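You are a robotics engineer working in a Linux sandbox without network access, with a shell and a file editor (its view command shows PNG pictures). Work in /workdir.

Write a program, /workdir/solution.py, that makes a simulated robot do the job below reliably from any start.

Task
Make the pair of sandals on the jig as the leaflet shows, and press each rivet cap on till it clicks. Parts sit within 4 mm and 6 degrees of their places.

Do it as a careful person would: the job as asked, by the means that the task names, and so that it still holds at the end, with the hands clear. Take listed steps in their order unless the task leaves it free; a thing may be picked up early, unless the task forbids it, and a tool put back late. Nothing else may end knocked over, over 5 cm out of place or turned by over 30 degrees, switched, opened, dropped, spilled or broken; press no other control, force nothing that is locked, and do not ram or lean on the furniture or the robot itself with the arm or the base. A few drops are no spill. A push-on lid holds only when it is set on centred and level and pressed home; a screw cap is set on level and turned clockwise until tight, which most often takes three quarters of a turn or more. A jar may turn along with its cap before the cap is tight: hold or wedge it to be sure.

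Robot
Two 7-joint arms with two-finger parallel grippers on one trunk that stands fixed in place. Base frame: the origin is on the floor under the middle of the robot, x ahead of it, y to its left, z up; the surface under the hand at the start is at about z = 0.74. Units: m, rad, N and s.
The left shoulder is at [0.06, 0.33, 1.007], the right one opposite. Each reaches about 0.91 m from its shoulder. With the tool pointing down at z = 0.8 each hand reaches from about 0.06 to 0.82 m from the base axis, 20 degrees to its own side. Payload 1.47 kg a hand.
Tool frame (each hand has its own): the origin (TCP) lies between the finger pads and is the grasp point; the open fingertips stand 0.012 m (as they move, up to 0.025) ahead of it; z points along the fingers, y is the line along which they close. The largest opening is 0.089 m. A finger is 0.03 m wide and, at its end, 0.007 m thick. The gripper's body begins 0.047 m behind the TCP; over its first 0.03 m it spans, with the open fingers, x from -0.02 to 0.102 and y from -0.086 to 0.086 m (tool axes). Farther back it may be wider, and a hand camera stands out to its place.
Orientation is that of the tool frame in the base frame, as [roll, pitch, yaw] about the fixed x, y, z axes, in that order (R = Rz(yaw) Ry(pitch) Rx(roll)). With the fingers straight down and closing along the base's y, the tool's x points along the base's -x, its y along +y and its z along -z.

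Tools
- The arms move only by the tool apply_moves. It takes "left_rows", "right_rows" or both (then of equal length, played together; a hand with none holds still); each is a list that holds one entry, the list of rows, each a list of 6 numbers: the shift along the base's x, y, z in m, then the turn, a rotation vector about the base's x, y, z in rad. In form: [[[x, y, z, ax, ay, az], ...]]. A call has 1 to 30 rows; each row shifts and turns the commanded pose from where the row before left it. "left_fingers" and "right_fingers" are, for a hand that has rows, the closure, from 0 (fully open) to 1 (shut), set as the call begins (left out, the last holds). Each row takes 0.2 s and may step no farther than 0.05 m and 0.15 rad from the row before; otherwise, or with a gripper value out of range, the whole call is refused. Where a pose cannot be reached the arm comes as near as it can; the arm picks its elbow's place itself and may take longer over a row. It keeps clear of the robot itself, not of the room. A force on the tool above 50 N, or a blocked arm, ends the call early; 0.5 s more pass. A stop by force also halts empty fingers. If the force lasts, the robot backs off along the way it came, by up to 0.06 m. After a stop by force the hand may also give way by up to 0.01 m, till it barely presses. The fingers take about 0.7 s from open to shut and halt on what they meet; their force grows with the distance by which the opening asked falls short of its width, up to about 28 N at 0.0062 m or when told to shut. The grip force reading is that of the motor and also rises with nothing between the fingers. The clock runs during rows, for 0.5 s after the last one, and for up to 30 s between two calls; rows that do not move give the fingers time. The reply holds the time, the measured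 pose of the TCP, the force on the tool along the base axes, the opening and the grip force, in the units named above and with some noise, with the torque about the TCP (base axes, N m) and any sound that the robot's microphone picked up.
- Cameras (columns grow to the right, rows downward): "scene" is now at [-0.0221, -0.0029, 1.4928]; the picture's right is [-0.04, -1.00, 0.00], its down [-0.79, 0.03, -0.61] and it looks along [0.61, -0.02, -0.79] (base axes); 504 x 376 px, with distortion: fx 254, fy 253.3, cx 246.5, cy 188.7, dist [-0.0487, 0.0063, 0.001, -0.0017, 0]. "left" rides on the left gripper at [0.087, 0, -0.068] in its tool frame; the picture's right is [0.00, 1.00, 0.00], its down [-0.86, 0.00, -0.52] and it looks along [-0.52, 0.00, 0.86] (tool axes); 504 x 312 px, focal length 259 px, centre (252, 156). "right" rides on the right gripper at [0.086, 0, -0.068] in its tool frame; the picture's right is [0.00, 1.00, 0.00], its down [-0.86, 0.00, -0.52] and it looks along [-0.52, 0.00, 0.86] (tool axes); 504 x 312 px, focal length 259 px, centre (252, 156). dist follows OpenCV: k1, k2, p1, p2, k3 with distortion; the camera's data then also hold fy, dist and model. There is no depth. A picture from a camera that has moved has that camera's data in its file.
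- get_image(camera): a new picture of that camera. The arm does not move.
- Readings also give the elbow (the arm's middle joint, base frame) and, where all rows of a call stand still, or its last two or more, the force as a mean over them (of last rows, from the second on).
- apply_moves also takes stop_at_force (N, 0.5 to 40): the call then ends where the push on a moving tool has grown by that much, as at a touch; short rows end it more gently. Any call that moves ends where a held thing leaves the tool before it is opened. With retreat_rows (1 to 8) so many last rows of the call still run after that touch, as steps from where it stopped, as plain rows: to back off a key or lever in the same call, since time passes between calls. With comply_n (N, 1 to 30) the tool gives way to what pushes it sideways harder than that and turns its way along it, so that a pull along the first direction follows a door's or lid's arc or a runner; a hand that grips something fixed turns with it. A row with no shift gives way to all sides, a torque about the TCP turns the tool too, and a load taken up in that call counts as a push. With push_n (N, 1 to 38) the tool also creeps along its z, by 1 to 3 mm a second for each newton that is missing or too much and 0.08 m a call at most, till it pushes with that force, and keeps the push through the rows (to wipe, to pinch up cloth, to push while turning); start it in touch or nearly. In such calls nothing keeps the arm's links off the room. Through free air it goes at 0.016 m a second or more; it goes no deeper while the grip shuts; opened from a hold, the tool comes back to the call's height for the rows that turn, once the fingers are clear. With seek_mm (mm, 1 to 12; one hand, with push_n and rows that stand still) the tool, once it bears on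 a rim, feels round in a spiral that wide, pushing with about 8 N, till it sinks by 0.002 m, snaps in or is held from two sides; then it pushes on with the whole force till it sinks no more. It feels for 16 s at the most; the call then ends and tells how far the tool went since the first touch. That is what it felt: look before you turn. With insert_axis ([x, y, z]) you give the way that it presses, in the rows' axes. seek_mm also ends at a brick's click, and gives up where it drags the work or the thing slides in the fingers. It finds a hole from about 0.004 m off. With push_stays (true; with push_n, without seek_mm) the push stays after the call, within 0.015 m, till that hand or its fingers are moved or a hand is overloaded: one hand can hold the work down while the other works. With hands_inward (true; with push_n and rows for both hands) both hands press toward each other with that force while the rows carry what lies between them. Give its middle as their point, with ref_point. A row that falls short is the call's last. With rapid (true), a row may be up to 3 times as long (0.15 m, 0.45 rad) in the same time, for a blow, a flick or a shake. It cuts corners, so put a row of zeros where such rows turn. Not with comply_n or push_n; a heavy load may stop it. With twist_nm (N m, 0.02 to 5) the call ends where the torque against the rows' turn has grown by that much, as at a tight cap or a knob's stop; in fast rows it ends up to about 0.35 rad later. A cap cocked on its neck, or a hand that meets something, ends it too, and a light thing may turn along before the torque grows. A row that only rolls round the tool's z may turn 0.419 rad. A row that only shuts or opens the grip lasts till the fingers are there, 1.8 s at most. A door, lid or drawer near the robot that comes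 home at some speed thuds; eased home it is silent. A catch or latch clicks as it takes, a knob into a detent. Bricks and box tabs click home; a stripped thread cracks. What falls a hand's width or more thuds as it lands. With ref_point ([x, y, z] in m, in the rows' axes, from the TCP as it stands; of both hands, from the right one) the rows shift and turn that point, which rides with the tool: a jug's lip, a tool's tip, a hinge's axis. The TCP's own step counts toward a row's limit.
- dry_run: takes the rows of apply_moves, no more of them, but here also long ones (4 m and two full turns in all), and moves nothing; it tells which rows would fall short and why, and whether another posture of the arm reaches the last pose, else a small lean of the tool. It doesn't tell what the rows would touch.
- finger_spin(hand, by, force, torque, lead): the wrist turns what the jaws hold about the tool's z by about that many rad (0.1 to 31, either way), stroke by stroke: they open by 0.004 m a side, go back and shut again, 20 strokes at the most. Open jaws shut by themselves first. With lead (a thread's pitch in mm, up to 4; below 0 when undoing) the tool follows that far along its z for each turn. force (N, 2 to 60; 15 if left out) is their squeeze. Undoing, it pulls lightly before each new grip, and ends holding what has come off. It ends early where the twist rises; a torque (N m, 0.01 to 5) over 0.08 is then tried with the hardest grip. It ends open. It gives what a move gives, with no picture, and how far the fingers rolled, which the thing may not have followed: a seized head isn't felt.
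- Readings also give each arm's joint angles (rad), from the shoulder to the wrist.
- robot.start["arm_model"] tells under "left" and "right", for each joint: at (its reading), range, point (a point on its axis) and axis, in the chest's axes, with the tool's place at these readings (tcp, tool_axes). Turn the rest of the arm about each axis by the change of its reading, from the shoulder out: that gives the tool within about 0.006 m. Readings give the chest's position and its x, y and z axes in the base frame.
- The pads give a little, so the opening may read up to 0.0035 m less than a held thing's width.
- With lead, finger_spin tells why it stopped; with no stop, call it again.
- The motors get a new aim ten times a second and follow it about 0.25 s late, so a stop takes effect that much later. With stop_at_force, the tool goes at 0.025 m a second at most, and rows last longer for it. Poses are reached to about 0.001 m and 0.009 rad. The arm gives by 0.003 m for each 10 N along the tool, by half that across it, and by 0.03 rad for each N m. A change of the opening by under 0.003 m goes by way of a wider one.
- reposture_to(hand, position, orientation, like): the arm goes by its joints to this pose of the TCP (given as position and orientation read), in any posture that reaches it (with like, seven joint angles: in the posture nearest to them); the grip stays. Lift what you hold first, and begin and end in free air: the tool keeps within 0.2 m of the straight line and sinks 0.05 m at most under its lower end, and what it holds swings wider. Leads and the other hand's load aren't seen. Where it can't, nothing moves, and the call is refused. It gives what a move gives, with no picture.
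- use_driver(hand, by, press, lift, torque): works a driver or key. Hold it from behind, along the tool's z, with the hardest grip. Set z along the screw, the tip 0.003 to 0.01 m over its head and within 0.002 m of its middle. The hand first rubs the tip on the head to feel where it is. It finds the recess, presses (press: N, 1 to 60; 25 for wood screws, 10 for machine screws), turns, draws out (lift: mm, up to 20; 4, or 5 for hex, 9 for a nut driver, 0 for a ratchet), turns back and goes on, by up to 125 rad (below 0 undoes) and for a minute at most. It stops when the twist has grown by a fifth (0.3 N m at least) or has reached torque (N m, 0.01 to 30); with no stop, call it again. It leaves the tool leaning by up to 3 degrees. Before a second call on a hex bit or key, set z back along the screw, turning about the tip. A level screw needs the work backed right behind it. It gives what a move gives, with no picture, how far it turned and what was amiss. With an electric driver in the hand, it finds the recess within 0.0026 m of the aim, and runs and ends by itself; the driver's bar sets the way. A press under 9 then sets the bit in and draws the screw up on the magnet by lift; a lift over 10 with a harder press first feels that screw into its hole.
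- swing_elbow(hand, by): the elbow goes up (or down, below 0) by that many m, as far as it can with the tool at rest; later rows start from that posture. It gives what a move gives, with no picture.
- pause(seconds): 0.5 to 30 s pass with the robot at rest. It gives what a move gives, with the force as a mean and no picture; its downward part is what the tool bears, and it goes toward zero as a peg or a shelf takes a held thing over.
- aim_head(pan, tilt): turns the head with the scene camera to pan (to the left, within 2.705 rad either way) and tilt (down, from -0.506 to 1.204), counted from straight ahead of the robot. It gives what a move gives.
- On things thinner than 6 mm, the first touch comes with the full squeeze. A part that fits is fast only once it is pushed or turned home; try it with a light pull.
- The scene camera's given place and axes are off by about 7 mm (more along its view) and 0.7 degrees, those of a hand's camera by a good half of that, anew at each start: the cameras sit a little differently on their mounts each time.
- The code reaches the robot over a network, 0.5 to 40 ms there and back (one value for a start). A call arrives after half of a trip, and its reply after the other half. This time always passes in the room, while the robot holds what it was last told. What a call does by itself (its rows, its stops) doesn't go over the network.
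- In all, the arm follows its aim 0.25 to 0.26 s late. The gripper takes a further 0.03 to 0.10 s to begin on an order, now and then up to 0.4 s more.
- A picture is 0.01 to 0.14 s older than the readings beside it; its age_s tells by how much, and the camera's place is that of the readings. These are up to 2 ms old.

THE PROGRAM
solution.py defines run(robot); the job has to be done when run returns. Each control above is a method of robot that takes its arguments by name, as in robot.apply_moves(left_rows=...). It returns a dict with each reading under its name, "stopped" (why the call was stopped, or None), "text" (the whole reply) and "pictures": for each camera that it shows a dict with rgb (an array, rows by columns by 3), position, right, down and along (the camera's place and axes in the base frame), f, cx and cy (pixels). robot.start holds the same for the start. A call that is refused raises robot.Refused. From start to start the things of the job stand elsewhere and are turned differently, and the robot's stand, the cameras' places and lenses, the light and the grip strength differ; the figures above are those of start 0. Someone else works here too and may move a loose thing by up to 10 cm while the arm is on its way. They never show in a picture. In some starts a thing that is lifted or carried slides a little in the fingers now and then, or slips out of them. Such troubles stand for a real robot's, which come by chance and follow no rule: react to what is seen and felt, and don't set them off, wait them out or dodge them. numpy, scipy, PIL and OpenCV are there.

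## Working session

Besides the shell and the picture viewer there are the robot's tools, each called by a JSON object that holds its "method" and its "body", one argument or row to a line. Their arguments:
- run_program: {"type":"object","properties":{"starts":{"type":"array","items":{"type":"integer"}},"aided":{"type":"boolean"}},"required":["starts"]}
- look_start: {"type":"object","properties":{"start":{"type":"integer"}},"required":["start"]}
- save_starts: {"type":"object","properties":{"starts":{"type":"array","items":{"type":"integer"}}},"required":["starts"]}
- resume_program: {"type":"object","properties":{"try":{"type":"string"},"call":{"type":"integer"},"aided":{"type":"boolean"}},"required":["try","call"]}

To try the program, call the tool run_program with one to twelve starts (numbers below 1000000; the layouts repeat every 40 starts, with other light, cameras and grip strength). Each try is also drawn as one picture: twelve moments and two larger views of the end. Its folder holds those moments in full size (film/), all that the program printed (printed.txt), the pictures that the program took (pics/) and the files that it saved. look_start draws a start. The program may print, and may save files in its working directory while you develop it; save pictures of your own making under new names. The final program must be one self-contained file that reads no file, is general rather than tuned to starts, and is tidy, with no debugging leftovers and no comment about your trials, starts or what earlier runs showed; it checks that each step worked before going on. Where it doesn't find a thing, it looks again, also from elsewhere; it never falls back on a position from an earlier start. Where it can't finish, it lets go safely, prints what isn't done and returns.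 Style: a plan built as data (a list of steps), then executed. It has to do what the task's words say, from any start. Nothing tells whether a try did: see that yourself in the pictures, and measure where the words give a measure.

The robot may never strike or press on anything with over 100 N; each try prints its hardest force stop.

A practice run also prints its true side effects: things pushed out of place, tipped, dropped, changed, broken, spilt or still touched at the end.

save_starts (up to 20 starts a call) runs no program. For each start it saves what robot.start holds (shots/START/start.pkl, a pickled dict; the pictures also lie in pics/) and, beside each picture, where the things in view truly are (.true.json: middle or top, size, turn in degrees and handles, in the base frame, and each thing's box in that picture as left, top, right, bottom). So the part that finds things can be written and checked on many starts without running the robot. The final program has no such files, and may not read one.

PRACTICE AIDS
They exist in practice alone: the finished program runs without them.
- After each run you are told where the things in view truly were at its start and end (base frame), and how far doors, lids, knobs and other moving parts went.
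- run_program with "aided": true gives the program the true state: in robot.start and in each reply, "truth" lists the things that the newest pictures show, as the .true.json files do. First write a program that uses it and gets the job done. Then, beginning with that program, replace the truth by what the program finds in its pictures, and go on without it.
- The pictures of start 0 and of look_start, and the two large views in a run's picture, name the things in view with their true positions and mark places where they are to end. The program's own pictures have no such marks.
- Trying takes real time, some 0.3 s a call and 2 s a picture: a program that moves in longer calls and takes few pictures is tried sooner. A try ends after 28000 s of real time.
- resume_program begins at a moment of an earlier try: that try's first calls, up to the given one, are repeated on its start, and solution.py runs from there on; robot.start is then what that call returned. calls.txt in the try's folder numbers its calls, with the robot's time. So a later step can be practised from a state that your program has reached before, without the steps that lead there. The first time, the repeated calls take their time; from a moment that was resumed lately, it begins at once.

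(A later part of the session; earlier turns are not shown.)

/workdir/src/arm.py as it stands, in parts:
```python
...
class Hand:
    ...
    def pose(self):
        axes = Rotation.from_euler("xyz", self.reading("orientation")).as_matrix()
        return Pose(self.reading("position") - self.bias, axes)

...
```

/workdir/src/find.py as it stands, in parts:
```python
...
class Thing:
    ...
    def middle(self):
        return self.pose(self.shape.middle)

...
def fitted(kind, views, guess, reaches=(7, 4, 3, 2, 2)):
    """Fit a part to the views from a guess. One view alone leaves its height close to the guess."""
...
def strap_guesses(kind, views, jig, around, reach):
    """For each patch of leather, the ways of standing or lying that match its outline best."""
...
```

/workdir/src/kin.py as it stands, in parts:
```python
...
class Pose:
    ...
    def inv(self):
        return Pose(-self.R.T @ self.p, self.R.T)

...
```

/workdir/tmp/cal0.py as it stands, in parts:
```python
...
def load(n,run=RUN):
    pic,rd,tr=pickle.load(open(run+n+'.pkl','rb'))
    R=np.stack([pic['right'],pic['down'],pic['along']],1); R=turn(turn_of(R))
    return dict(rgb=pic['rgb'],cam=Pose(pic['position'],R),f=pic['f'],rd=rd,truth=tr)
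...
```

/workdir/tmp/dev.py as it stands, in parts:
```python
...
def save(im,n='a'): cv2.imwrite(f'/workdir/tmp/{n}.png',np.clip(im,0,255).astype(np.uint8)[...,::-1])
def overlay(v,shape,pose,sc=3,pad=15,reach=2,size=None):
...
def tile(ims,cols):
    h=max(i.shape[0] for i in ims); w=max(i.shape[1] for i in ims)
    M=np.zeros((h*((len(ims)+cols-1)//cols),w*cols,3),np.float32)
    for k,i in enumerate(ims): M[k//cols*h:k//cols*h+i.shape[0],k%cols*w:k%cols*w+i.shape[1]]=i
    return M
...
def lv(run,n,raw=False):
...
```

```bash
cd /workdir && cat src/arm.py src/grip.py src/devtail.py build.py tmp/dev.py
```

```text
from find import *

# ---------------------------------------------------------------- the robot

FULL_OPENING = 0.089
TRAVEL_HEIGHT = 0.115
STILL = [0.0] * 6


class Trouble(Exception):
    """A step did not go as it should."""


class Rig:
    """The robot with its latest readings, and the room around the jig that its arms keep to."""

    def __init__(self, robot):
        self.robot, self.readings, self.jig = robot, robot.start, None
        self.hands = {side: Hand(self, side) for side in SIDES}

    def call(self, control, **arguments):
        try:
            self.readings = getattr(self.robot, control)(**arguments)
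        except self.robot.Refused as refusal:
            raise Trouble(f"{control} was refused: {refusal}")
        return self.readings

    def picture(self, camera):
        return View(self.robot.get_image(camera=camera)["pictures"][camera])

    def room_left(self, centres, radii):
        """How far balls stay from the table, from the rack beside it and from the leaflet behind the jig."""
        x, y, z = np.moveaxis(self.jig.inv()(centres), -1, 0)
        table = np.where(x > TABLE_FRONT, z + JIG_HEIGHT, np.hypot(x - TABLE_FRONT, np.maximum(z + JIG_HEIGHT, 0)))
        leaflet = np.max([0.6 * (z + JIG_HEIGHT) - 0.8 * (x - BOARD_X[1]), np.abs(y) - 0.26, z - 0.24], 0)
        return (np.min([table, y + TABLE_SIDE + 0.045, leaflet], 0) - radii).min(-1)


class Hand:
    """One arm with its gripper and its camera."""

    def __init__(self, rig, side):
        self.rig, self.side = rig, side
        self.chain = Chain(rig.readings["arm_model"][side], np.array(rig.readings["chest position"]))
        self.mount, self.gains, self.bias = np.zeros(7), np.ones(3), np.zeros(3)
        self.aim = self.pose

    def reading(self, name):
        return np.array(self.rig.readings[f"{self.side}_{name}"])

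    @property
    def pose(self):
        axes = Rotation.from_euler("xyz", self.reading("orientation")).as_matrix()
        return Pose(self.reading("position") - self.bias, axes)

    @property
    def opening(self):
        return float(self.reading("width"))

    @property
    def joints(self):
        return self.reading("joint angles")

    @property
    def other(self):
        return self.rig.hands["left" if self.side == "right" else "right"]

    def look(self):
        """A picture; it also tells by how much the position readings differ from the camera's."""
        view = self.rig.picture(self.side).correct(self.mount).balance(self.gains)
        view.tool = view.given @ CAMERA.inv()
        self.bias += 0.6 * np.clip(self.pose.p - view.tool.p, -0.001, 0.001)
        return view.hide_fingers(view.tool, self.opening)

    def send(self, rows, opening=None, **options):
        if opening is not None:
            options[f"{self.side}_fingers"] = float(np.clip(1 - opening / FULL_OPENING, 0, 1))
        for first in range(0, len(rows), 30):
            options[f"{self.side}_rows"] = [np.array(rows[first:first + 30]).tolist()]
            reply = self.rig.call("apply_moves", **options)
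            if reply["stopped"]:
                break
        return reply

    def move(self, *goals, pace=0.04, rest=0, **options):
        """Go straight from one pose to the next, by pace metres a row at most."""
        rows = []
        for start, goal in zip((self.aim,) + goals, goals):
            step = start.step_to(goal)
            count = int(np.ceil(max(np.linalg.norm(step[:3]) / pace, np.linalg.norm(step[3:]) / 0.14) - 1e-6))
            rows += [step / max(count, 1)] * count
        reply = self.send((rows or [STILL]) + [STILL] * rest, **options)
        cut_short = reply["stopped"] or any("out of reach" in key for key in reply)
        self.aim = self.pose if cut_short else goals[-1]
        return reply

    def go(self, *goals, **options):
        """A move through free air, which has to arrive."""
        reply = self.move(*goals, **options)
        miss = self.pose.step_to(goals[-1])
        if reply["stopped"] or np.linalg.norm(miss[:3]) > 0.008 or np.linalg.norm(miss[3:]) > 0.05:
            raise Trouble(f"the {self.side} hand did not arrive: {reply['stopped'] or 'out of reach'}")

    def settle(self, points=((0, 0, 0),), within=0.0004):
        """Trim the aim until these points, in tool axes, are where it should put them."""
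        arm = np.ptp(points, axis=0).max()
        for _ in range(4):
            misses = self.aim(points) - self.pose(points)
            if np.linalg.norm(misses * [1, 1, 0.5], axis=1).max() < within:
                break
            twist = self.pose.step_to(self.aim)[3:] * min(0.8, 8 * arm)
            shift = misses.mean(0) - np.cross(twist, self.pose.R @ np.mean(points, 0))
            self.send([np.r_[np.clip(0.85 * shift, -0.004, 0.004), twist], STILL])

    def felt(self):
        """The force on the tool, as a mean over a moment at rest."""
        self.send([STILL] * 3)
        return self.reading("mean force")

    def clear_postures(self, pose):
        """The postures that reach a pose clear of the furniture, with what speaks against each."""
        q = self.chain.postures(pose)
        if not len(q):
            return q, np.zeros(0)
        centres, radii = self.chain.balls(q)
        room = self.rig.room_left(centres[:, :-1], radii[:-1])
        return q[room > 0], (self.chain.strain(q) + ramp(room, 0.04, 0))[room > 0]

    def effort(self, pose):
        return self.clear_postures(pose)[1].min(initial=np.inf)

    def way_is_clear(self, start, end, floor):
        centres, radii = self.chain.balls(np.linspace(start, end, 24))
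        others, sizes = self.other.chain.balls(self.other.joints[None])
        apart = np.linalg.norm(centres[:, :, None] - others[0], axis=-1) - radii[:, None] - sizes
        room = self.rig.room_left(centres, radii)
        return (centres[:, -1, 2].min() > floor and apart.min() > min(0, apart[0].min() - 0.005)
                and room.min() > min(0, room[0] - 0.005))

    def overhead(self, pose):
        """The pose at travelling height, drawn in where the arm would be at full stretch."""
        above = pose.raised(max(0.0, self.rig.jig.p[2] + TRAVEL_HEIGHT - pose.p[2]))
        out = (above.p - 0.25 * above.R[:, 2] - self.chain.points[0]) * [1, 1, 0]
        return above.shifted(-unit(out) * np.clip(np.linalg.norm(out) - 0.69, 0, above.p[2] - pose.p[2]))

    def ways_to(self, goal):
        """Lists of poses with their postures that lead to a goal on a clear way, the best first."""
        floor = self.rig.jig.p[2] + TRAVEL_HEIGHT - 0.025
        q, cost = self.clear_postures(goal)
        ends = q[np.argsort(cost + 0.08 * np.abs(q - self.joints).sum(1))][:6]
        for end in ends:
            if self.way_is_clear(self.joints, end, floor):
                yield [(goal, end)]
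        high = self.rig.jig([-0.08, SIDES[self.side] * 0.25, 0.22])
        for place in ((self.pose.p + goal.p) / 2 + 0.07 * UP, high):
            for yaw in (np.pi, np.pi / 2, -np.pi / 2):
                between = Pose(place, attitude(yaw))
                q, cost = self.clear_postures(between)
                for middle in q[np.argsort(cost)][:1]:
                    for end in ends[:3]:
                        if self.way_is_clear(self.joints, middle, floor) and self.way_is_clear(middle, end, floor):
                            yield [(between, middle), (goal, end)]

    def take_posture(self, pose, joints):
        reply = self.rig.call("reposture_to", hand=self.side, position=pose.p.tolist(), like=joints.tolist(),
                              orientation=Rotation.from_matrix(pose.R).as_euler("xyz").tolist())
        self.aim = self.pose if reply["stopped"] else pose
        if reply["stopped"]:
            raise Trouble(f"the {self.side} arm was stopped: {reply['stopped']}")

    def rise(self):
        if self.overhead(self.pose).p[2] > self.pose.p[2] + 0.005:
            self.move(self.overhead(self.pose))

    def fly(self, goal, **options):
        """Go up, over and down to a pose in free air."""
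        self.rise()
        above = self.overhead(goal)
        for attempt, way in zip(range(4), self.ways_to(above)):
            try:
                for pose, joints in way:
                    self.take_posture(pose, joints)
            except Trouble:
                if attempt == 3 or self.rig.readings["stopped"]:
                    raise
            else:
                return self.go(goal, rest=1, **options)
        raise Trouble(f"the {self.side} hand finds no clear way")

    def reach(self, goal, **options):
        """Go to a pose in free air: straight if it is close by, else by way of the travelling height."""
        step = self.aim.step_to(goal)
        if np.linalg.norm(step[:3]) < 0.13 and np.linalg.norm(step[3:]) < 0.5:
            q, cost = self.clear_postures(goal)
            if len(q) and np.abs(q[cost < cost.min() + 1] - self.joints).max(1).min() < 0.8:
                between = Pose(np.r_[goal.p[:2], max(goal.p[2], self.aim.p[2])], goal.R)
                return self.go(Pose(np.r_[self.aim.p[:2], between.p[2]], self.aim.R), between, goal, rest=1, **options)
        self.fly(goal, **options)

    def park(self):
        place = self.rig.jig([0, 0.6 if self.side == "left" else -0.37, 0.24])
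        place[0] = 0.3
        if np.linalg.norm(self.pose.p - place) > 0.02:
            self.fly(min((Pose(place, attitude(yaw)) for yaw in (np.pi, np.pi / 2, -np.pi / 2)), key=self.effort))


def viewpoint(target, distance, yaw, lean):
    """The tool pose from which a hand's camera has a point in the middle of its picture."""
    R = attitude(yaw, lean)
    return Pose(target - R @ CAMERA([0, 0, distance]), R)
from arm import *

# ---------------------------------------------------------------- ways to hold a part

HEEL_X, HEEL_WIDTH = -0.064, 0.0508
TIPPING_LEAN = 1.22


class Grasp:
    """A tool pose on a part, the part's width between the fingers, and what speaks against it."""

    def __init__(self, part, tip, axes, width, cost=0.0, fit_to_seat=True):
        self.tool = part @ Pose(np.array(tip) - axes[:, 2] * tip_depth(width), axes)
        self.hold = self.tool.inv() @ part
        self.width, self.cost, self.fit_to_seat = width, cost, fit_to_seat
        self.opening = min(width + (0.012 if width < 0.02 else 0.016), FULL_OPENING)


def is_upright(thing):
    return thing.pose.tilt < 0.75


def flat_grasps(thing):
    """Across the heel, where the sides are parallel; a sole is held above the part that sinks into its pocket."""
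    low = POCKET_DEPTH + 0.0015 if thing.sort == "sole" else 0.002
    return [Grasp(thing.pose, [HEEL_X, 0, low + FINGER_HALF * abs(lean)], attitude(yaw, lean), HEEL_WIDTH,
                  cost + 10 * abs(lean)) for yaw, cost in ((np.pi, 0.0), (0.0, 0.8)) for lean in (0, 0.12, -0.12)]


def strap_grasps(thing):
    """Across the band at its crown. One that lies on its side is taken across its legs, to be tipped up."""
    span, height, width = STRAPS[thing.kind.split()[0]][:3]
    if is_upright(thing):
        return [Grasp(thing.pose, [0, 0, height - 0.012], attitude(yaw, lean), width, 5 * abs(lean))
                for yaw in (np.pi / 2, -np.pi / 2) for lean in (0, 0.2, -0.2)]
    part = thing.pose if thing.pose.R[2, 0] > 0 else thing.pose @ Pose(R=about_z(np.pi))
    lean = 0.3
    tip = [0.003 - width / 2 + FINGER_HALF * np.sin(lean), 0, 0.004 + FINGER_HALF * np.cos(lean)]
    return [Grasp(part, tip, attitude(0, np.pi / 2 - lean), 2 * span, fit_to_seat=False)]


def cap_grasps(thing):
    """Near the fingers' edge, since a post stands close to its strap; nearer still for tipping a cap over."""
    width, yaws, centre = 2 * CAP_RADIUS, np.radians(np.arange(0, 360, 22.5)), thing.pose.p
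    if is_upright(thing):
        return [Grasp(Pose(centre, about_z(yaw)), [inset - FINGER_HALF, 0, 0.0025 - CAP_WALL / 2 + rise],
                      attitude(0, lean), width, cost, lean == 0)
                for yaw in yaws for inset, lean, rise, cost in
                ((0.007, 0, 0, 0), (0.0045, 0, 0, 0.7), (0.005, 0.2, 0.001, 1.0))]
    if thing.pose.tilt > 2.4:
        return [Grasp(Pose(centre, about_z(yaw) @ DOWN), [FINGER_HALF - 0.005, 0, CAP_HEIGHT - CAP_WALL / 2 - 0.0017],
                      np.eye(3), width, fit_to_seat=False) for yaw in yaws]
    dome = unit(thing.pose.R[:, 2] * [1, 1, 0])
    return [Grasp(Pose(centre, np.c_[UP, np.cross(dome, UP), dome]), [0.002 - CAP_RADIUS, 0, FINGER_HALF - 0.004],
                  attitude(0, np.pi / 2), width, fit_to_seat=False)]


def grasps(thing):
    return {"cap": cap_grasps, "strap": strap_grasps}.get(thing.sort, flat_grasps)(thing)


def hand_boxes(opening, width):
    """Boxes round the gripper, in tool axes, while it closes from an opening to a width."""
    tip, half = tip_depth(width), opening / 2
    return np.array([[[-FINGER_HALF, -half - 0.007, tip - 0.02], [FINGER_HALF, half + 0.007, tip]],
                     [[-0.016, -half - 0.012, tip - 0.05], [0.016, half + 0.012, tip - 0.017]],
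                     [[-0.02, -half - 0.04, -0.05], [0.02, half + 0.04, tip - 0.042]],
                     [[-0.02, -0.086, -0.077], [0.102, 0.086, -0.047]],
                     [[-0.042, -0.045, -0.3], [0.045, 0.045, -0.077]]])


def hand_room(tool, grasp, cloud):
    """How far the gripper stays from the nearest of these points."""
    points = tool.inv()(cloud[np.linalg.norm(cloud - tool.p, axis=1) < 0.32])[:, None]
    low, high = hand_boxes(grasp.opening, grasp.width).transpose(1, 0, 2)
    return np.maximum(low - points, points - high).max(-1).min(initial=1.0)


def bore_contrast(view, pose):
    """How much darker the middle of a cap's end is than the ring round it; None unless that end is seen."""
    if unit(view.eye.p - pose.p) @ -pose.R[:, 2] < 0.4:
        return None
    light = [view.sample(view.rgb, view.project(pose(np.c_[circle([0, 0], radius), np.full(24, -0.004)]))) @ LUMA
             for radius in (0.65 * CAP_BORE, 1.5 * CAP_BORE)]
    return float(np.percentile(np.log((light[1] + 10) / (light[0] + 10)), 35))


def with_open_end_found(cap, views):
    """The cap's pose turned so that its z points away from the end that shows a bore."""
    poses = [cap.pose, cap.pose @ Pose(R=DOWN)]
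    contrasts = [[value for value in (bore_contrast(view, pose) for view in views) if value is not None]
                 for pose in poses]
    log("      bore", np.round(cap.pose.R[:, 2], 2), [np.round(c, 2) for c in contrasts])
    evidence = [np.mean(values) if values else 0.08 for values in contrasts]
    return Thing(cap.kind, poses[int(np.argmax(evidence))], cap.score)


# ---- development only
import pickle, time
_LOG = open("log.txt", "w")
_N = [0]


def log(*a):
    print(*a, file=_LOG, flush=True)


def _picture(self, camera):
    r = self.robot.get_image(camera=camera)
    pic = dict(r["pictures"][camera])
    h = self.hands.get(camera)
    pickle.dump((pic, {k: v for k, v in self.readings.items() if k not in ("pictures", "arm_model")}, r.get("truth"),
                 (h.mount, h.gains) if h else None, (self.jig.p, self.jig.R) if self.jig else None), open(f"v{_N[0]:03d}.pkl", "wb"))
    log(f"   [pic v{_N[0]:03d} {camera}]")
    _N[0] += 1
    return View(pic)


_call = Rig.call
_C = [0]


def _logged(self, control, **a):
    t0 = self.readings["time"]
    try:
        r = _call(self, control, **a)
    except Trouble as e:
        log("   REFUSED", control, e)
        raise
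    s = a.get("hand") or ("left" if "left_rows" in a else "right")
    h = self.hands[s]
    extra = {k: v for k, v in r.items() if k not in self.robot.start and k != "truth" and "mean force" not in k and "allow" not in k}
    opts = {k: (round(v, 3) if isinstance(v, float) else v) for k, v in a.items() if "rows" not in k and k not in ("hand", "position", "orientation", "like")}
    log(f"   t{r['time']:.1f} {control[:5]} {s[0]} n{len(a.get(s + '_rows', [[]])[0])} p{np.round(h.pose.p, 4)} w{h.opening:.4f} f{h.reading('wrist_force')} q{np.round(h.joints, 1)}", opts or "", r["stopped"] or "", extra or "")
    return r


Rig.picture, Rig.call = _picture, _logged
np.set_printoptions(suppress=True, linewidth=200)
import re, sys
job = sys.argv[1] if len(sys.argv) > 1 else 'job'
dev = len(sys.argv) > 2 and sys.argv[2] == 'dev'
names = ['kin', 'see', 'parts', 'find', 'arm'] + job.split(',')
out, imports = [], []
for n in names:
    s = open(f'/workdir/src/{n}.py').read()
    s = re.sub(r'^from (kin|see|parts|find|arm|job\w*|bench|grip) import \*\n', '', s, flags=re.M)
    for m in re.findall(r'^(?:import|from) .*\n', s, flags=re.M):
        if m not in imports: imports.append(m)
    s = re.sub(r'^(?:import|from) .*\n', '', s, flags=re.M)
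    if not dev:
        s = re.sub(r'^ *log\(.*\n', '', s, flags=re.M)
    out.append(s.strip('\n'))
std = sorted(i for i in imports if not re.search('cv2|numpy|scipy', i))
lib = sorted((i for i in imports if re.search('cv2|numpy|scipy', i)), key=lambda i: (i.startswith('from'), i))
try: head = open('/workdir/src/head.txt').read()
except FileNotFoundError: head = ''
text = head + ''.join(std) + ('\n' if std else '') + ''.join(lib) + '\n' + '\n\n\n'.join(out) + '\n'
if dev: text += open('/workdir/src/devtail.py').read()
open('/workdir/solution.py', 'w').write(text)
compile(text, 'solution.py', 'exec')
print(len(text.splitlines()), 'lines')
import sys,pickle,glob,time; sys.path[:0]=['/workdir/src','/workdir/tmp']
from see import *
np.set_printoptions(precision=4,suppress=True,linewidth=170)
RUN='/workdir/runs/008_start0/'
def loadv(n,cal=None,run=RUN):
    pic,rd,tr=pickle.load(open(run+n+'.pkl','rb'))
    v=View(pic)
    h=min(('left','right'),key=lambda h:np.linalg.norm(np.array(rd[h+'_position'])-pic['position']))
    v.tool=Pose(rd[h+'_position'],Rotation.from_euler('xyz',rd[h+'_orientation']).as_matrix()); v.h=h; v.rd=rd
    if cal: v.correct(cal[h][0]).balance(cal[h][1])
    v.hide_fingers(v.tool,rd[h+'_width'])
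    return v
def rect(v,F,x0,x1,y0,y1,res=0.0002):
    X,Y=np.meshgrid(np.arange(x0,x1,res),np.arange(y1,y0,-res))
    uv=v.project(F(np.stack([X,Y,X*0],-1))).astype(np.float32)
    return cv2.remap(v.rgb,uv[...,0],uv[...,1],cv2.INTER_CUBIC)
def save(im,n='a'): cv2.imwrite(f'/workdir/tmp/{n}.png',np.clip(im,0,255).astype(np.uint8)[...,::-1])
def overlay(v,shape,pose,sc=3,pad=15,reach=2,size=None):
    i,px,n=visible_edges(v,shape,pose); _,fd,_,w=match_edges(v,shape,pose,reach)
    a=v.project(pose(shape.points)); lo=np.maximum(a.min(0)-pad,0).astype(int); hi=np.minimum(a.max(0)+pad,v.rgb.shape[1::-1]).astype(int)
    if (hi<=lo+2).any(): return np.zeros((size or 10,size or 10,3),np.uint8)
    if size: sc=size/(hi-lo).max()
    c=v.rgb*(0.7+0.3*v.clear[...,None])+(1-v.clear[...,None])*[0,0,40]
    im=cv2.resize(np.clip(c[lo[1]:hi[1],lo[0]:hi[0]],0,255).astype(np.uint8),None,fx=sc,fy=sc,interpolation=cv2.INTER_CUBIC)
    for p,f,ww in zip(px,fd,w): cv2.circle(im,tuple(np.round(((p-lo+0.5)*sc-0.5)*16).astype(int)),22,(0,255,0) if ww>0.5 and np.linalg.norm(p-f)<1.2 else (255,0,255),-1,cv2.LINE_AA,4)
    return im
def tile(ims,cols):
    h=max(i.shape[0] for i in ims); w=max(i.shape[1] for i in ims)
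    M=np.zeros((h*((len(ims)+cols-1)//cols),w*cols,3),np.float32)
    for k,i in enumerate(ims): M[k//cols*h:k//cols*h+i.shape[0],k%cols*w:k%cols*w+i.shape[1]]=i
    return M
def contour(mask,x0,y1,res,pt):
    cs=cv2.findContours(mask.astype(np.uint8),cv2.RETR_LIST,cv2.CHAIN_APPROX_NONE)[0]
    cs=[np.c_[x0+c[:,0,0]*res,y1-c[:,0,1]*res] for c in cs if len(c)>300]
    cs=[c for c in cs if cv2.pointPolygonTest(np.float32(c),pt,False)>0]
    c=min(cs,key=len)
    return c if cv2.contourArea(np.float32(c),True)>0 else c[::-1]
def lv(run,n,raw=False):
    pic,rd,tr,cal,jig=pickle.load(open(f'/workdir/runs/{run}/v{n:03d}.pkl','rb'))
    v=View(pic); v.rd=rd; v.truth=tr
    v.jig=Pose(*jig) if jig else None
    if cal is None: return v
    h=min(('left','right'),key=lambda h:np.linalg.norm(np.array(rd[h+'_position'])-pic['position']))
    v.tool=Pose(rd[h+'_position'],Rotation.from_euler('xyz',rd[h+'_orientation']).as_matrix()); v.h=h; v.opening=rd[h+'_width']
    if not raw: v.correct(cal[0]).balance(cal[1])
    return v.hide_fingers(v.tool,rd[h+'_width'])
```

```bash
cd /workdir && grep -v '^   t[0-9]' runs/012_start5/log.txt | grep -v pic | cut -c1-900 | sed -n '6,200p' | grep -v '^   held\|^   jig'
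```

```text
== look over the parts
survey [('right footbed', 0.99, [0.558, -0.396, 0.754], 5), ('left sole', 0.95, [0.549, 0.209, 0.763], 0), ('right sole', 0.94, [0.549, -0.202, 0.764], 0), ('left footbed', 0.88, [0.569, 0.402, 0.754], 5), ('red strap', 0.82, [0.389, -0.333, 0.763], 0), ('cap', 0.79, [0.312, -0.087, 0.745], 90), ('cap', 0.78, [0.316, -0.3, 0.745], 90), ('cap', 0.78, [0.352, -0.388, 0.754], 89), ('cap', 0.78, [0.431, -0.332, 0.754], 89), ('cap', 0.75, [0.328, 0.024, 0.745], 90), ('cap', 0.75, [0.324, 0.11, 0.745], 89), ('brown strap', 0.71, [0.372, -0.222, 0.772], 6), ('brown strap', 0.69, [0.373, 0.207, 0.748], 111), ('cap', 0.61, [0.359, 0.251, 0.754], 89), ('cap', 0.54, [0.368, -0.127, 0.754], 90), ('red strap', 0.49, [0.357, 0.409, 0.746], 92)]
== left sole on the left sandal
   seen left sole 0.48 [0.5495 0.2093 0.7662] tilt 2  None
   seen left sole 0.57 [0.5494 0.2092 0.7633] tilt 0 confirmed [0.91, 0.94]
move left left sole seat [0.476 0.067 0.793]
   inserted gap -0.1 [ 0.4 -0.6 -0.1 -2.  -8.9 -3.5]
   check left sole 0.44 [  0.6  -1.5   0.8 -33.1 -14.2  -5.8]
   sandal [ 0.5 60.5 -2.2] -0.0072
== right sole on the right sandal
   seen right sole 0.5 [ 0.549  -0.2016  0.7638] tilt 1  None
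   seen right sole 0.56 [ 0.5491 -0.2011  0.7634] tilt 0 confirmed [0.93, 0.94]
move left right sole seat [ 0.475 -0.057  0.793]
   inserted gap -1.0 [-0.7  1.  -1.   2.4 -0.9 -0.1]
   check right sole 0.55 [-0.9  1.  -1.3 -1.7  0.1 -2.1]
   sandal [ -1.  -60.8  -4.3] -0.0028
== left footbed on the left sandal
   seen left footbed 0.43 [0.5696 0.4029 0.7545] tilt 5  None
   seen left footbed 0.66 [0.5694 0.4027 0.7543] tilt 5 confirmed [1.0, 1.0]
move left left footbed seat [0.476 0.066 0.802]
   inserted gap 14.4 [-0.2 -0.3 14.4  1.5 -5.1  8.7]
   inserted gap 0.5 [ 1.   0.7  0.5 -3.3 -2.7  5.5]
   check left footbed 0.64 [  1.2   0.5   1.1 -26.3 -14.2   1.6]
== right footbed on the right sandal
   seen right footbed 0.43 [ 0.5583 -0.3961  0.7548] tilt 5  None
   seen right footbed 0.67 [ 0.5585 -0.3961  0.7542] tilt 5 confirmed [1.0, 1.0]
move right right footbed seat [ 0.474 -0.056  0.802]
   inserted gap -0.6 [ 0.3  0.3 -0.6  0.6 -2.5  0.1]
   check right footbed 0.63 [ 0.1  0.2 -0.7  4.7  2.2  3. ]
== red strap on the left sandal
TROUBLE no hand can take the red strap where it lies
```

```bash
cd /workdir && ls runs/012_start5 runs/012_start5/film | head -80; cat > tmp/t1.py <<'E'
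from dev import *
ims=[]
for n in (16,17,9,8):
    v=lv('012_start5',n); ims.append(cv2.resize(v.rgb,None,fx=1.5,fy=1.5,interpolation=cv2.INTER_CUBIC))
save(tile(ims,2))
E
cd tmp && python3 t1.py
```

```text
runs/012_start5:
calls.txt
film
film.png
log.txt
pics
printed.txt
solution.py
v000.pkl
v001.pkl
v002.pkl
v003.pkl
v004.pkl
v005.pkl
v006.pkl
v007.pkl
v008.pkl
v009.pkl
v010.pkl
v011.pkl
v012.pkl
v013.pkl
v014.pkl
v015.pkl
v016.pkl
v017.pkl
v018.pkl
v019.pkl
v020.pkl
v021.pkl
v022.pkl
v023.pkl
v024.pkl
v025.pkl
v026.pkl
v027.pkl
v028.pkl
v029.pkl
v030.pkl
v031.pkl
v032.pkl
v033.pkl
v034.pkl
v035.pkl
v036.pkl

runs/012_start5/film:
00_0s.png
01_22s.png
02_35s.png
03_54s.png
04_80s.png
05_99s.png
06_117s.png
07_131s.png
08_155s.png
09_183s.png
10_204s.png
11_234s.png
```

View /workdir/tmp/a.png

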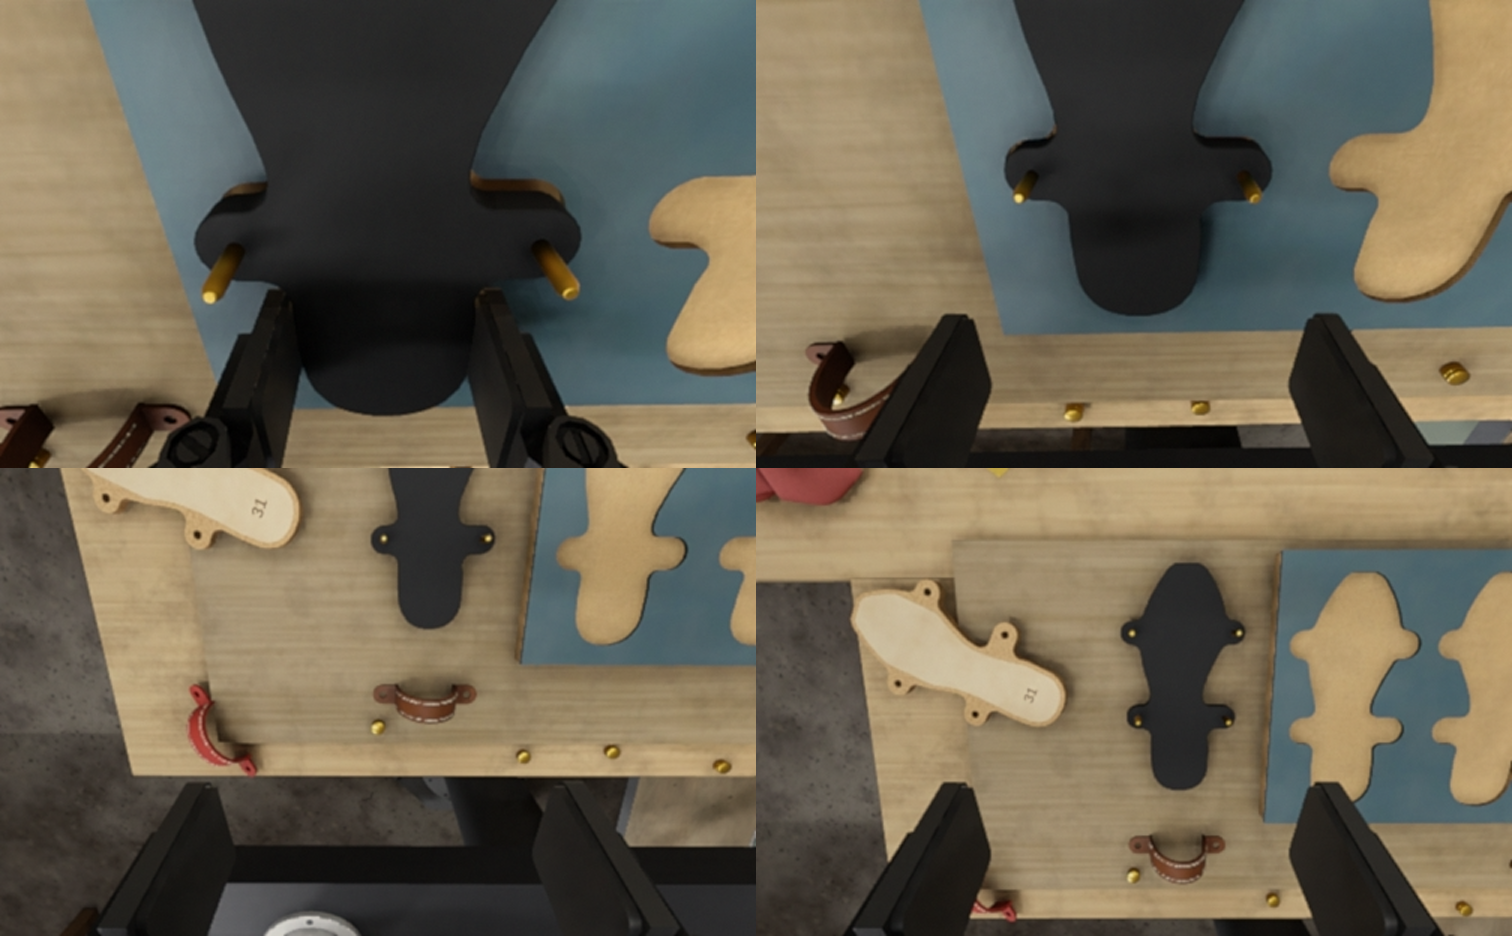

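```bash
cd /workdir && cat > solution.py <<'E'
import numpy as np, pickle
from scipy.spatial.transform import Rotation
def run(robot):
    rec=[]
    def go(rows, tag, **k):
        r=robot.apply_moves(left_rows=[[list(map(float,x)) for x in rows]], **k)
        rec.append((tag,np.sum(rows,0),r['left_position'],r['left_orientation'],r['left_joint angles'],r['time']))
    Z=[0]*6
    go([[0.01,-0.02,-0.03,0,0,0]]*4+[Z],'init')
    for i in range(3): go([Z],'still')
    for d in (0.0001,0.0003):
        for i in range(10): go([[0,d,0,0,0,0],Z],'y%g'%d)
        for i in range(10): go([[0,-d,0,0,0,0],Z],'-y%g'%d)
    for i in range(10): go([[0.0003,0,0,0,0,0],Z],'x')
    for i in range(10): go([[-0.0003,0,0,0,0,0],Z],'-x')
    for i in range(10): go([[0,0,-0.001,0,0,0],Z],'-z')
    for i in range(10): go([[0,0,0.001,0,0,0],Z],'z')
    for i in range(10): go([[0,0,0,0,0,0.002],Z],'rz')
    for i in range(10): go([[0,0,0,0,0,-0.002],Z],'-rz')
    for i in range(4):
        go([[0,0,-0.002,0,0,0]]*5+[Z],'down'); go([[0,0,0.002,0,0,0]]*5+[Z],'up')
    for i in range(4):
        go([[0,0,-0.002,0,0,0]]*5+[Z],'downF',stop_at_force=5); go([[0,0,0.002,0,0,0]]*5+[Z],'up')
    pickle.dump(rec,open('rec.pkl','wb'))
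E
grep -c . shots/0/pics/*.true.json; head -c 700 shots/0/pics/000_scene.true.json
```

```text
shots/0/pics/000_left.true.json:1
shots/0/pics/000_right.true.json:1
shots/0/pics/000_scene.true.json:1
{"time_s": 0.0, "things": [{"name": "left-foot sandal sole", "centre": [0.623, 0.248, 0.764], "size": [0.107, 0.2, 0.03], "yaw": -91.0, "tilt": 0, "foot_top_z": [0.749, 0.779], "box": [162, 164, 191, 198]}, {"name": "left-foot cork footbed", "centre": [0.709, 0.391, 0.754], "size": [0.106, 0.2, 0.01], "yaw": 83.0, "tilt": 0, "foot_top_z": [0.749, 0.759], "box": [126, 153, 153, 182]}, {"name": "red toe strap", "centre": [0.464, 0.377, 0.763], "size": [0.104, 0.026, 0.029], "yaw": 29.0, "tilt": 0, "foot_top_z": [0.749, 0.778], "box": [125, 202, 139, 225]}, {"name": "brown instep strap", "centre": [0.474, 0.165, 0.772], "size": [0.094, 0.02, 0.047], "yaw": -85.0, "tilt": 0, "foot_top_z": [0.749
```

{"method": "run_program", "body": {
  "starts": [5]
}}

```text
start 5: the program ran to its end; ended at 121 s after 120 calls; force stops 0; side effects: none; picture: runs/013_start5/film.png
truly, at the start (base frame, m): left-foot sandal sole middle [0.55, 0.21, 0.764], turned -90.0 degrees; left-foot cork footbed middle [0.57, 0.403, 0.754], turned -25.0 degrees; red toe strap middle [0.348, 0.403, 0.759], turned 26.0 degrees; brown instep strap middle [0.39, 0.21, 0.772], turned -90.0 degrees; right-foot sandal sole middle [0.55, -0.2, 0.764], turned -90.0 degrees; right-foot cork footbed middle [0.559, -0.396, 0.754], turned 141.0 degrees; red toe strap middle [0.39, -0.332, 0.763], turned -90.0 degrees; brown instep strap middle [0.372, -0.223, 0.772], turned -22.0 degrees; rivet cap middle [0.329, 0.024, 0.745], turned 69.0 degrees; rivet cap middle [0.359, 0.252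, 0.754], turned -24.0 degrees; rivet cap middle [0.431, -0.33, 0.754], turned -157.0 degrees; sandal jig middle [0.54, 0.005, 0.759], turned -90.0 degrees; sandal making board middle [0.505, 0.005, 0.744], turned -90.0 degrees; blue sock middle [0.756, -0.419, 0.743]
truly, at the end (base frame, m): left-foot sandal sole middle [0.55, 0.21, 0.764], turned -90.0 degrees; left-foot cork footbed middle [0.57, 0.403, 0.754], turned -25.0 degrees; red toe strap middle [0.348, 0.403, 0.759], turned 26.0 degrees; brown instep strap middle [0.39, 0.21, 0.772], turned -90.0 degrees; right-foot sandal sole middle [0.55, -0.2, 0.764], turned -90.0 degrees; right-foot cork footbed middle [0.559, -0.396, 0.754], turned 141.0 degrees; red toe strap middle [0.39, -0.332, 0.763], turned -90.0 degrees; brown instep strap middle [0.372, -0.223, 0.772], turned -22.0 degrees; rivet cap middle [0.329, 0.024, 0.745], turned 69.0 degrees; rivet cap middle [0.359, 0.252, 0.754], turned -24.0 degrees; rivet cap middle [0.431, -0.33, 0.754], turned -157.0 degrees; sandal jig middle [0.54, 0.005, 0.759], turned -90.0 degrees; sandal making board middle [0.505, 0.005, 0.744], turned -90.0 degrees; blue sock middle [0.756, -0.419, 0.743]; sandal leaflet middle [0.84, -0.013, 0.873], turned -95.0 degrees
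```

```bash
cd /workdir && cat > tmp/t2.py <<'E'
import pickle,numpy as np
from scipy.spatial.transform import Rotation as R
np.set_printoptions(suppress=True,linewidth=200,precision=1)
rec=pickle.load(open('/workdir/runs/013_start5/rec.pkl','rb'))
p0=np.array(rec[0][2]); R0=R.from_euler('xyz',rec[0][3]); c=np.zeros(6); q0=np.array(rec[0][4])
for tag,d,p,o,q,t in rec[1:]:
    c+=d
    e=np.r_[np.array(p)-p0,(R.from_euler('xyz',o)*R0.inv()).as_rotvec()]-c
    print(tag,(e*1e3).round(1).tolist(),((np.array(q)-q0)*1e3).round().astype(int).tolist())
E
python3 tmp/t2.py | tr -d ' ' | awk 'NR<=3 || (NR>3 && NR<=23 && NR%2==0) || NR>23' | paste - - 
```

```text
still[0.0,0.2,0.4,-2.0,-2.0,0.0][0,-2,-2,2,0,-2,-1]	still[0.0,0.2,0.4,-2.0,-2.0,0.0][0,-2,-2,2,0,0,-1]
still[0.0,0.2,0.4,-2.0,-2.0,0.0][0,-2,-2,2,0,0,-1]	y0.0001[0.1,-1.1,0.6,-2.0,-2.0,0.0][1,0,0,0,0,0,0]
y0.0001[0.1,-1.2,0.6,-2.0,-2.0,0.0][1,0,0,0,0,0,0]	y0.0001[0.0,-1.1,0.3,-2.0,-2.0,0.0][1,0,0,0,0,0,0]
y0.0001[0.0,-1.2,0.3,-2.0,-2.0,0.0][0,0,0,0,0,0,0]	y0.0001[0.2,-1.6,1.7,-2.0,-2.0,0.0][0,-2,0,-1,0,1,0]
-y0.0001[0.2,-1.6,1.7,-2.0,-2.0,0.0][0,-2,0,-1,0,1,0]	-y0.0001[0.2,-1.4,1.7,-2.0,-2.0,0.0][0,-2,0,-1,0,1,0]
-y0.0001[1.2,-1.0,1.5,-2.0,-2.0,0.0][0,1,0,-5,0,1,0]	-y0.0001[0.9,-1.9,0.5,-2.0,-2.0,0.0][0,5,2,-5,2,0,0]
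-y0.0001[0.0,-1.7,1.6,-2.0,-2.0,0.0][1,0,2,-3,0,1,2]	y0.0003[0.1,-1.8,0.4,-2.0,-2.0,0.0][0,1,2,-1,0,0,2]
y0.0003[0.3,-1.2,0.5,-2.0,-2.0,0.0][0,0,2,0,0,-2,0]	y0.0003[0.3,-1.6,0.5,-2.0,-2.0,0.0][0,0,2,0,0,-2,0]
y0.0003[0.3,-0.6,0.3,-2.0,-2.0,0.0][-2,-2,0,2,0,-2,-1]	y0.0003[0.3,-1.0,0.2,-2.0,-2.0,0.0][-2,-2,0,2,0,-2,-1]
y0.0003[0.3,-1.4,1.4,-2.0,-2.0,0.0][-2,-4,0,0,0,1,-1]	y0.0003[0.3,-1.7,1.3,-2.0,-2.0,0.0][-2,-4,0,0,0,1,-1]
y0.0003[0.3,-0.8,2.4,-2.0,-2.0,0.0][-4,-6,0,0,-1,5,-3]	y0.0003[0.3,-1.2,2.2,-2.0,-2.0,0.0][-4,-6,0,0,-1,3,-3]
y0.0003[0.7,-0.6,1.1,-2.0,-2.0,0.0][-4,-4,-2,4,-1,0,-5]	-y0.0003[0.7,-0.7,1.1,-2.0,-2.0,0.0][-4,-4,0,2,-1,0,-3]
-y0.0003[0.6,-1.1,1.3,-2.0,-2.0,0.0][-4,-4,0,2,0,0,-3]	-y0.0003[0.6,-0.8,1.3,-2.0,-2.0,0.0][-4,-4,0,2,0,1,-3]
-y0.0003[-0.6,-0.5,1.1,-2.0,-2.0,0.0][-4,-6,2,6,-1,0,-1]	-y0.0003[-0.6,-0.2,1.0,-2.0,-2.0,0.0][-4,-6,0,6,-1,0,-1]
-y0.0003[-0.6,0.1,1.0,-2.0,-2.0,0.0][-4,-6,0,6,-1,0,-1]	-y0.0003[-0.8,-0.4,1.1,-2.0,-2.0,0.0][-2,-4,2,4,-1,0,0]
-y0.0003[-0.7,0.0,1.1,-2.0,-2.0,0.0][-2,-6,2,4,-1,0,0]	-y0.0003[-0.7,-0.9,1.2,-2.0,-2.0,0.0][-2,-4,4,2,0,1,2]
-y0.0003[0.3,-1.8,0.9,-2.0,-2.0,0.0][-2,1,4,-3,0,1,2]	x[1.2,-1.6,1.9,-2.0,-2.0,0.0][-2,3,4,-8,2,3,0]
x[0.6,-1.6,0.8,-2.0,-2.0,0.0][-2,5,4,-5,2,0,0]	x[0.6,-1.6,1.3,-2.0,-2.0,0.0][-2,5,4,-8,2,1,0]
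x[0.6,-0.6,1.3,-2.0,-2.0,0.0][-4,3,2,-7,2,1,-1]	x[0.3,-0.7,1.3,-2.0,-2.0,0.0][-4,3,2,-7,2,1,-1]
x[0.6,-1.3,1.0,-2.0,-2.0,0.0][-4,7,4,-8,2,1,-1]	x[0.2,-1.2,0.9,-2.0,-2.0,0.0][-4,7,4,-8,2,1,-1]
x[1.1,-2.0,0.7,-2.0,-2.0,0.0][-4,10,4,-14,4,1,-1]	x[0.7,-1.9,0.7,-2.0,-2.0,0.0][-4,10,4,-14,4,1,-1]
x[0.3,-0.9,0.7,-2.0,-2.0,0.0][-4,10,2,-12,4,1,-3]	-x[0.6,-1.0,0.8,-2.0,-2.0,0.0][-4,10,2,-12,4,1,-3]
-x[0.9,-1.0,0.8,-2.0,-2.0,0.0][-4,10,2,-12,4,1,-3]	-x[1.2,-1.1,0.8,-2.0,-2.0,0.0][-4,10,2,-12,4,1,-3]
-x[0.3,-1.2,0.8,-2.0,-2.0,0.0][-4,7,4,-8,2,1,-1]	-x[0.7,-1.2,0.9,-2.0,-2.0,0.0][-4,7,4,-8,2,1,-1]
-x[-0.0,-1.3,0.7,-2.0,-2.0,0.0][-4,3,4,-5,2,0,-1]	-x[0.2,-2.1,0.7,-2.0,-2.0,0.0][-2,5,5,-7,2,1,0]
-x[0.5,-2.0,0.6,-2.0,-2.0,0.0][-2,5,5,-7,2,0,0]	-x[0.8,-1.9,0.7,-2.0,-2.0,0.0][-2,5,5,-7,2,0,0]
-x[1.1,-1.9,0.7,-2.0,-2.0,0.0][-2,5,5,-7,2,0,0]	-z[1.1,-1.9,0.6,-2.0,-2.0,0.0][-4,7,5,-5,2,-2,0]
-z[1.2,-2.0,1.7,-2.0,-2.0,0.0][-4,7,5,-5,2,-2,0]	-z[1.2,-2.1,0.7,-2.0,-2.0,0.0][-4,8,5,-1,4,-7,0]
-z[0.8,-2.0,1.2,-2.0,-2.0,0.0][-4,8,5,0,2,-11,0]	-z[0.7,-1.8,1.1,-2.0,-2.0,0.0][-4,10,5,2,4,-13,0]
-z[1.0,-0.8,1.9,-2.0,-2.0,0.0][-6,8,5,4,2,-14,-1]	-z[-0.1,-1.1,1.9,-2.0,-2.0,0.0][-4,7,5,9,2,-16,0]
-z[0.1,-1.0,1.8,-2.0,-2.0,0.0][-6,8,5,11,4,-20,-1]	-z[1.3,-2.2,0.9,-2.0,-2.0,0.0][-4,15,5,7,6,-25,-1]
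-z[0.1,-2.1,0.7,-2.0,-2.0,0.0][-4,14,7,13,4,-28,0]	z[1.3,-0.9,-0.0,-2.0,-2.0,0.0][-6,15,5,11,6,-28,-3]
z[1.0,-0.8,1.2,-2.0,-2.0,0.0][-6,12,5,9,4,-21,-3]	z[0.5,-0.7,1.2,-2.0,-2.0,0.0][-6,8,7,9,4,-20,-1]
z[-0.5,-0.9,1.2,-2.0,-2.0,0.0][-6,5,7,11,2,-16,0]	z[-0.0,-0.9,0.6,-2.0,-2.0,0.0][-6,7,7,7,2,-14,0]
z[-0.1,-1.0,0.7,-2.0,-2.0,0.0][-6,5,7,7,2,-13,0]	z[-0.0,-0.9,1.0,-2.0,-2.0,0.0][-6,3,7,6,2,-9,0]
z[0.1,0.2,0.9,-2.0,-2.0,0.0][-7,0,7,6,0,-6,-1]	z[0.1,-0.0,0.9,-2.0,-2.0,0.0][-7,0,7,4,0,-4,-1]
z[0.1,-0.0,-0.2,-2.0,-2.0,0.0][-7,0,7,4,0,-4,-1]	rz[-0.0,-1.0,-0.3,-2.0,-2.0,-2.0][-7,1,9,2,0,-4,0]
rz[-0.0,-0.9,-0.2,-2.0,-2.0,-4.0][-7,0,7,2,0,-4,0]	rz[-0.0,-0.9,-0.2,-1.2,-2.0,2.0][-7,0,9,2,0,-4,9]
rz[-0.0,-0.9,0.9,-1.2,-2.0,0.0][-7,0,9,0,0,0,9]	rz[-0.0,-0.9,0.8,-1.2,-2.0,-2.0][-7,0,9,0,0,0,9]
rz[-0.0,-0.9,0.9,-1.2,-2.0,-4.0][-7,0,9,0,0,0,9]	rz[-0.0,-0.9,0.8,-1.2,-2.0,-6.0][-7,0,9,0,0,0,9]
rz[-0.0,-0.9,0.8,-2.2,-2.0,1.0][-7,0,9,0,0,0,20]	rz[-0.1,-0.9,0.8,-2.2,-2.0,-1.0][-7,0,9,0,0,0,18]
rz[-0.0,-0.9,0.8,-2.2,-2.0,-3.0][-7,0,9,0,0,0,18]	-rz[-0.1,-0.9,0.8,-2.2,-2.0,-1.0][-7,0,9,0,0,0,18]
-rz[-0.2,-2.0,-0.4,-2.2,-2.0,1.0][-7,1,11,0,2,-4,20]	-rz[-0.2,-1.9,-0.3,-2.2,-2.0,3.0][-7,1,11,0,2,-4,20]
-rz[-0.2,-1.9,-0.4,-2.2,-2.0,-4.0][-7,1,11,0,2,-4,11]	-rz[-0.0,-1.9,0.9,-2.2,-2.0,-2.0][-7,1,11,-1,0,0,11]
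-rz[-0.2,-0.9,-0.4,-2.2,-2.0,0.0][-7,1,9,2,0,-4,9]	-rz[-0.1,-0.9,0.8,-2.2,-2.0,2.0][-7,0,9,0,0,0,11]
-rz[-0.0,-0.9,0.7,-2.2,-2.0,4.0][-7,0,9,0,0,0,9]	-rz[-0.1,-1.0,0.7,-2.2,-2.0,-2.0][-7,0,9,0,0,0,2]
-rz[-0.1,-1.0,0.7,-2.2,-2.0,0.0][-7,0,9,0,0,0,2]	down[1.3,-0.2,1.0,-2.2,-2.0,0.0][-11,15,9,13,4,-28,-5]
up[0.3,-0.9,0.8,-2.2,-2.0,0.0][-11,0,12,-1,0,0,0]	down[0.6,-0.3,1.1,-2.2,-2.0,0.0][-13,14,12,14,4,-28,-3]
up[0.7,-1.9,1.7,-2.2,-2.0,0.0][-13,1,16,-5,2,3,2]	down[0.8,-1.0,1.6,-2.2,-2.0,0.0][-16,14,14,11,4,-27,-3]
up[0.5,-1.2,1.3,-2.2,-2.0,0.0][-16,0,18,-3,2,1,0]	down[-0.3,-1.1,1.3,-2.2,-2.0,0.0][-18,12,18,14,4,-28,-1]
up[-0.0,-1.0,2.0,-2.2,-2.0,0.0][-18,-2,21,-3,0,3,2]	downF[0.9,-1.4,1.1,-2.2,-2.0,0.0][-20,15,21,11,6,-28,-1]
up[0.4,-0.3,1.7,-2.2,-2.0,0.0][-21,-2,21,-1,0,1,-1]	downF[-0.4,-0.3,1.0,-2.2,-2.0,0.0][-23,12,23,18,4,-28,-3]
up[0.7,-1.6,1.7,-2.2,-2.0,0.0][-23,0,26,-3,2,1,0]	downF[0.3,-0.5,1.2,-2.2,-2.0,0.0][-27,14,26,14,4,-28,-3]
up[-0.5,-1.4,0.6,-2.2,-2.0,0.0][-27,0,28,0,2,-2,2]	downF[0.7,-0.2,0.7,-2.2,-2.0,0.0][-30,15,28,14,6,-30,-5]
up[0.2,-1.3,0.3,-2.2,-2.0,0.0][-28,1,30,-1,2,-2,0]	
```

```bash
cd /workdir/tmp && cat > t3.py <<'E'
from dev import *
from find import *
vs=[lv('012_start5',n) for n in (8,9)]
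jig=vs[0].jig
ims=[]
for kind in ('brown strap','red strap'):
  for group in ([vs[0]],[vs[1]],vs,vs[::-1]):
    for gs in strap_guesses(kind,group,jig,jig([0,0.25,0]),0.25):
        ts=[fitted(kind,group,g) for g in gs]
        print(kind,len(group),[(round(t.score,2),int(np.degrees(t.pose.tilt)),round(t.middle[2],3)) for t in ts])
        if len(group)==1:
            b=max(ts,key=lambda t:t.score)
            ims+= [overlay(group[0],t.shape,t.pose,size=300,pad=8) for t in (ts[0],b)]
save(tile(ims,4))
E
python3 t3.py
```

```text
brown strap 1 [(0.3, 2, np.float64(0.773)), (0.56, 104, np.float64(0.753)), (0.56, 104, np.float64(0.753)), (0.21, 165, np.float64(0.773)), (0.3, 8, np.float64(0.772))]
brown strap 1 [(0.67, 5, np.float64(0.771)), (0.31, 93, np.float64(0.757)), (0.36, 100, np.float64(0.755)), (0.21, 175, np.float64(0.773)), (0.68, 5, np.float64(0.77))]
brown strap 2 [(0.65, 5, np.float64(0.771)), (0.31, 91, np.float64(0.76)), (0.38, 101, np.float64(0.756)), (0.13, 172, np.float64(0.773)), (0.64, 0, np.float64(0.772))]
brown strap 2 [(0.45, 2, np.float64(0.771)), (0.43, 106, np.float64(0.752)), (0.44, 105, np.float64(0.752)), (0.24, 163, np.float64(0.772)), (0.3, 12, np.float64(0.774))]
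red strap 1 [(0.12, 1, np.float64(0.755)), (0.18, 88, np.float64(0.754)), (0.23, 102, np.float64(0.751)), (0.26, 176, np.float64(0.755)), (0.23, 102, np.float64(0.751))]
red strap 1 [(0.42, 8, np.float64(0.754)), (0.47, 92, np.float64(0.752)), (0.21, 91, np.float64(0.753)), (0.33, 177, np.float64(0.755)), (0.4, 10, np.float64(0.754))]
red strap 1 [(0.11, 2, np.float64(0.754)), (0.23, 95, np.float64(0.752)), (0.24, 90, np.float64(0.754)), (0.19, 172, np.float64(0.755)), (0.2, 175, np.float64(0.754))]
red strap 2 [(0.38, 6, np.float64(0.754)), (0.37, 92, np.float64(0.75)), (0.18, 93, np.float64(0.751)), (0.33, 176, np.float64(0.755)), (0.38, 6, np.float64(0.753))]
red strap 2 [(0.14, 3, np.float64(0.752)), (0.21, 105, np.float64(0.75)), (0.26, 94, np.float64(0.756)), (0.28, 168, np.float64(0.756)), (0.34, 168, np.float64(0.755))]
red strap 2 [(0.27, 14, np.float64(0.751)), (0.3, 83, np.float64(0.755)), (0.38, 97, np.float64(0.753)), (0.26, 172, np.float64(0.755)), (0.37, 96, np.float64(0.753))]
```

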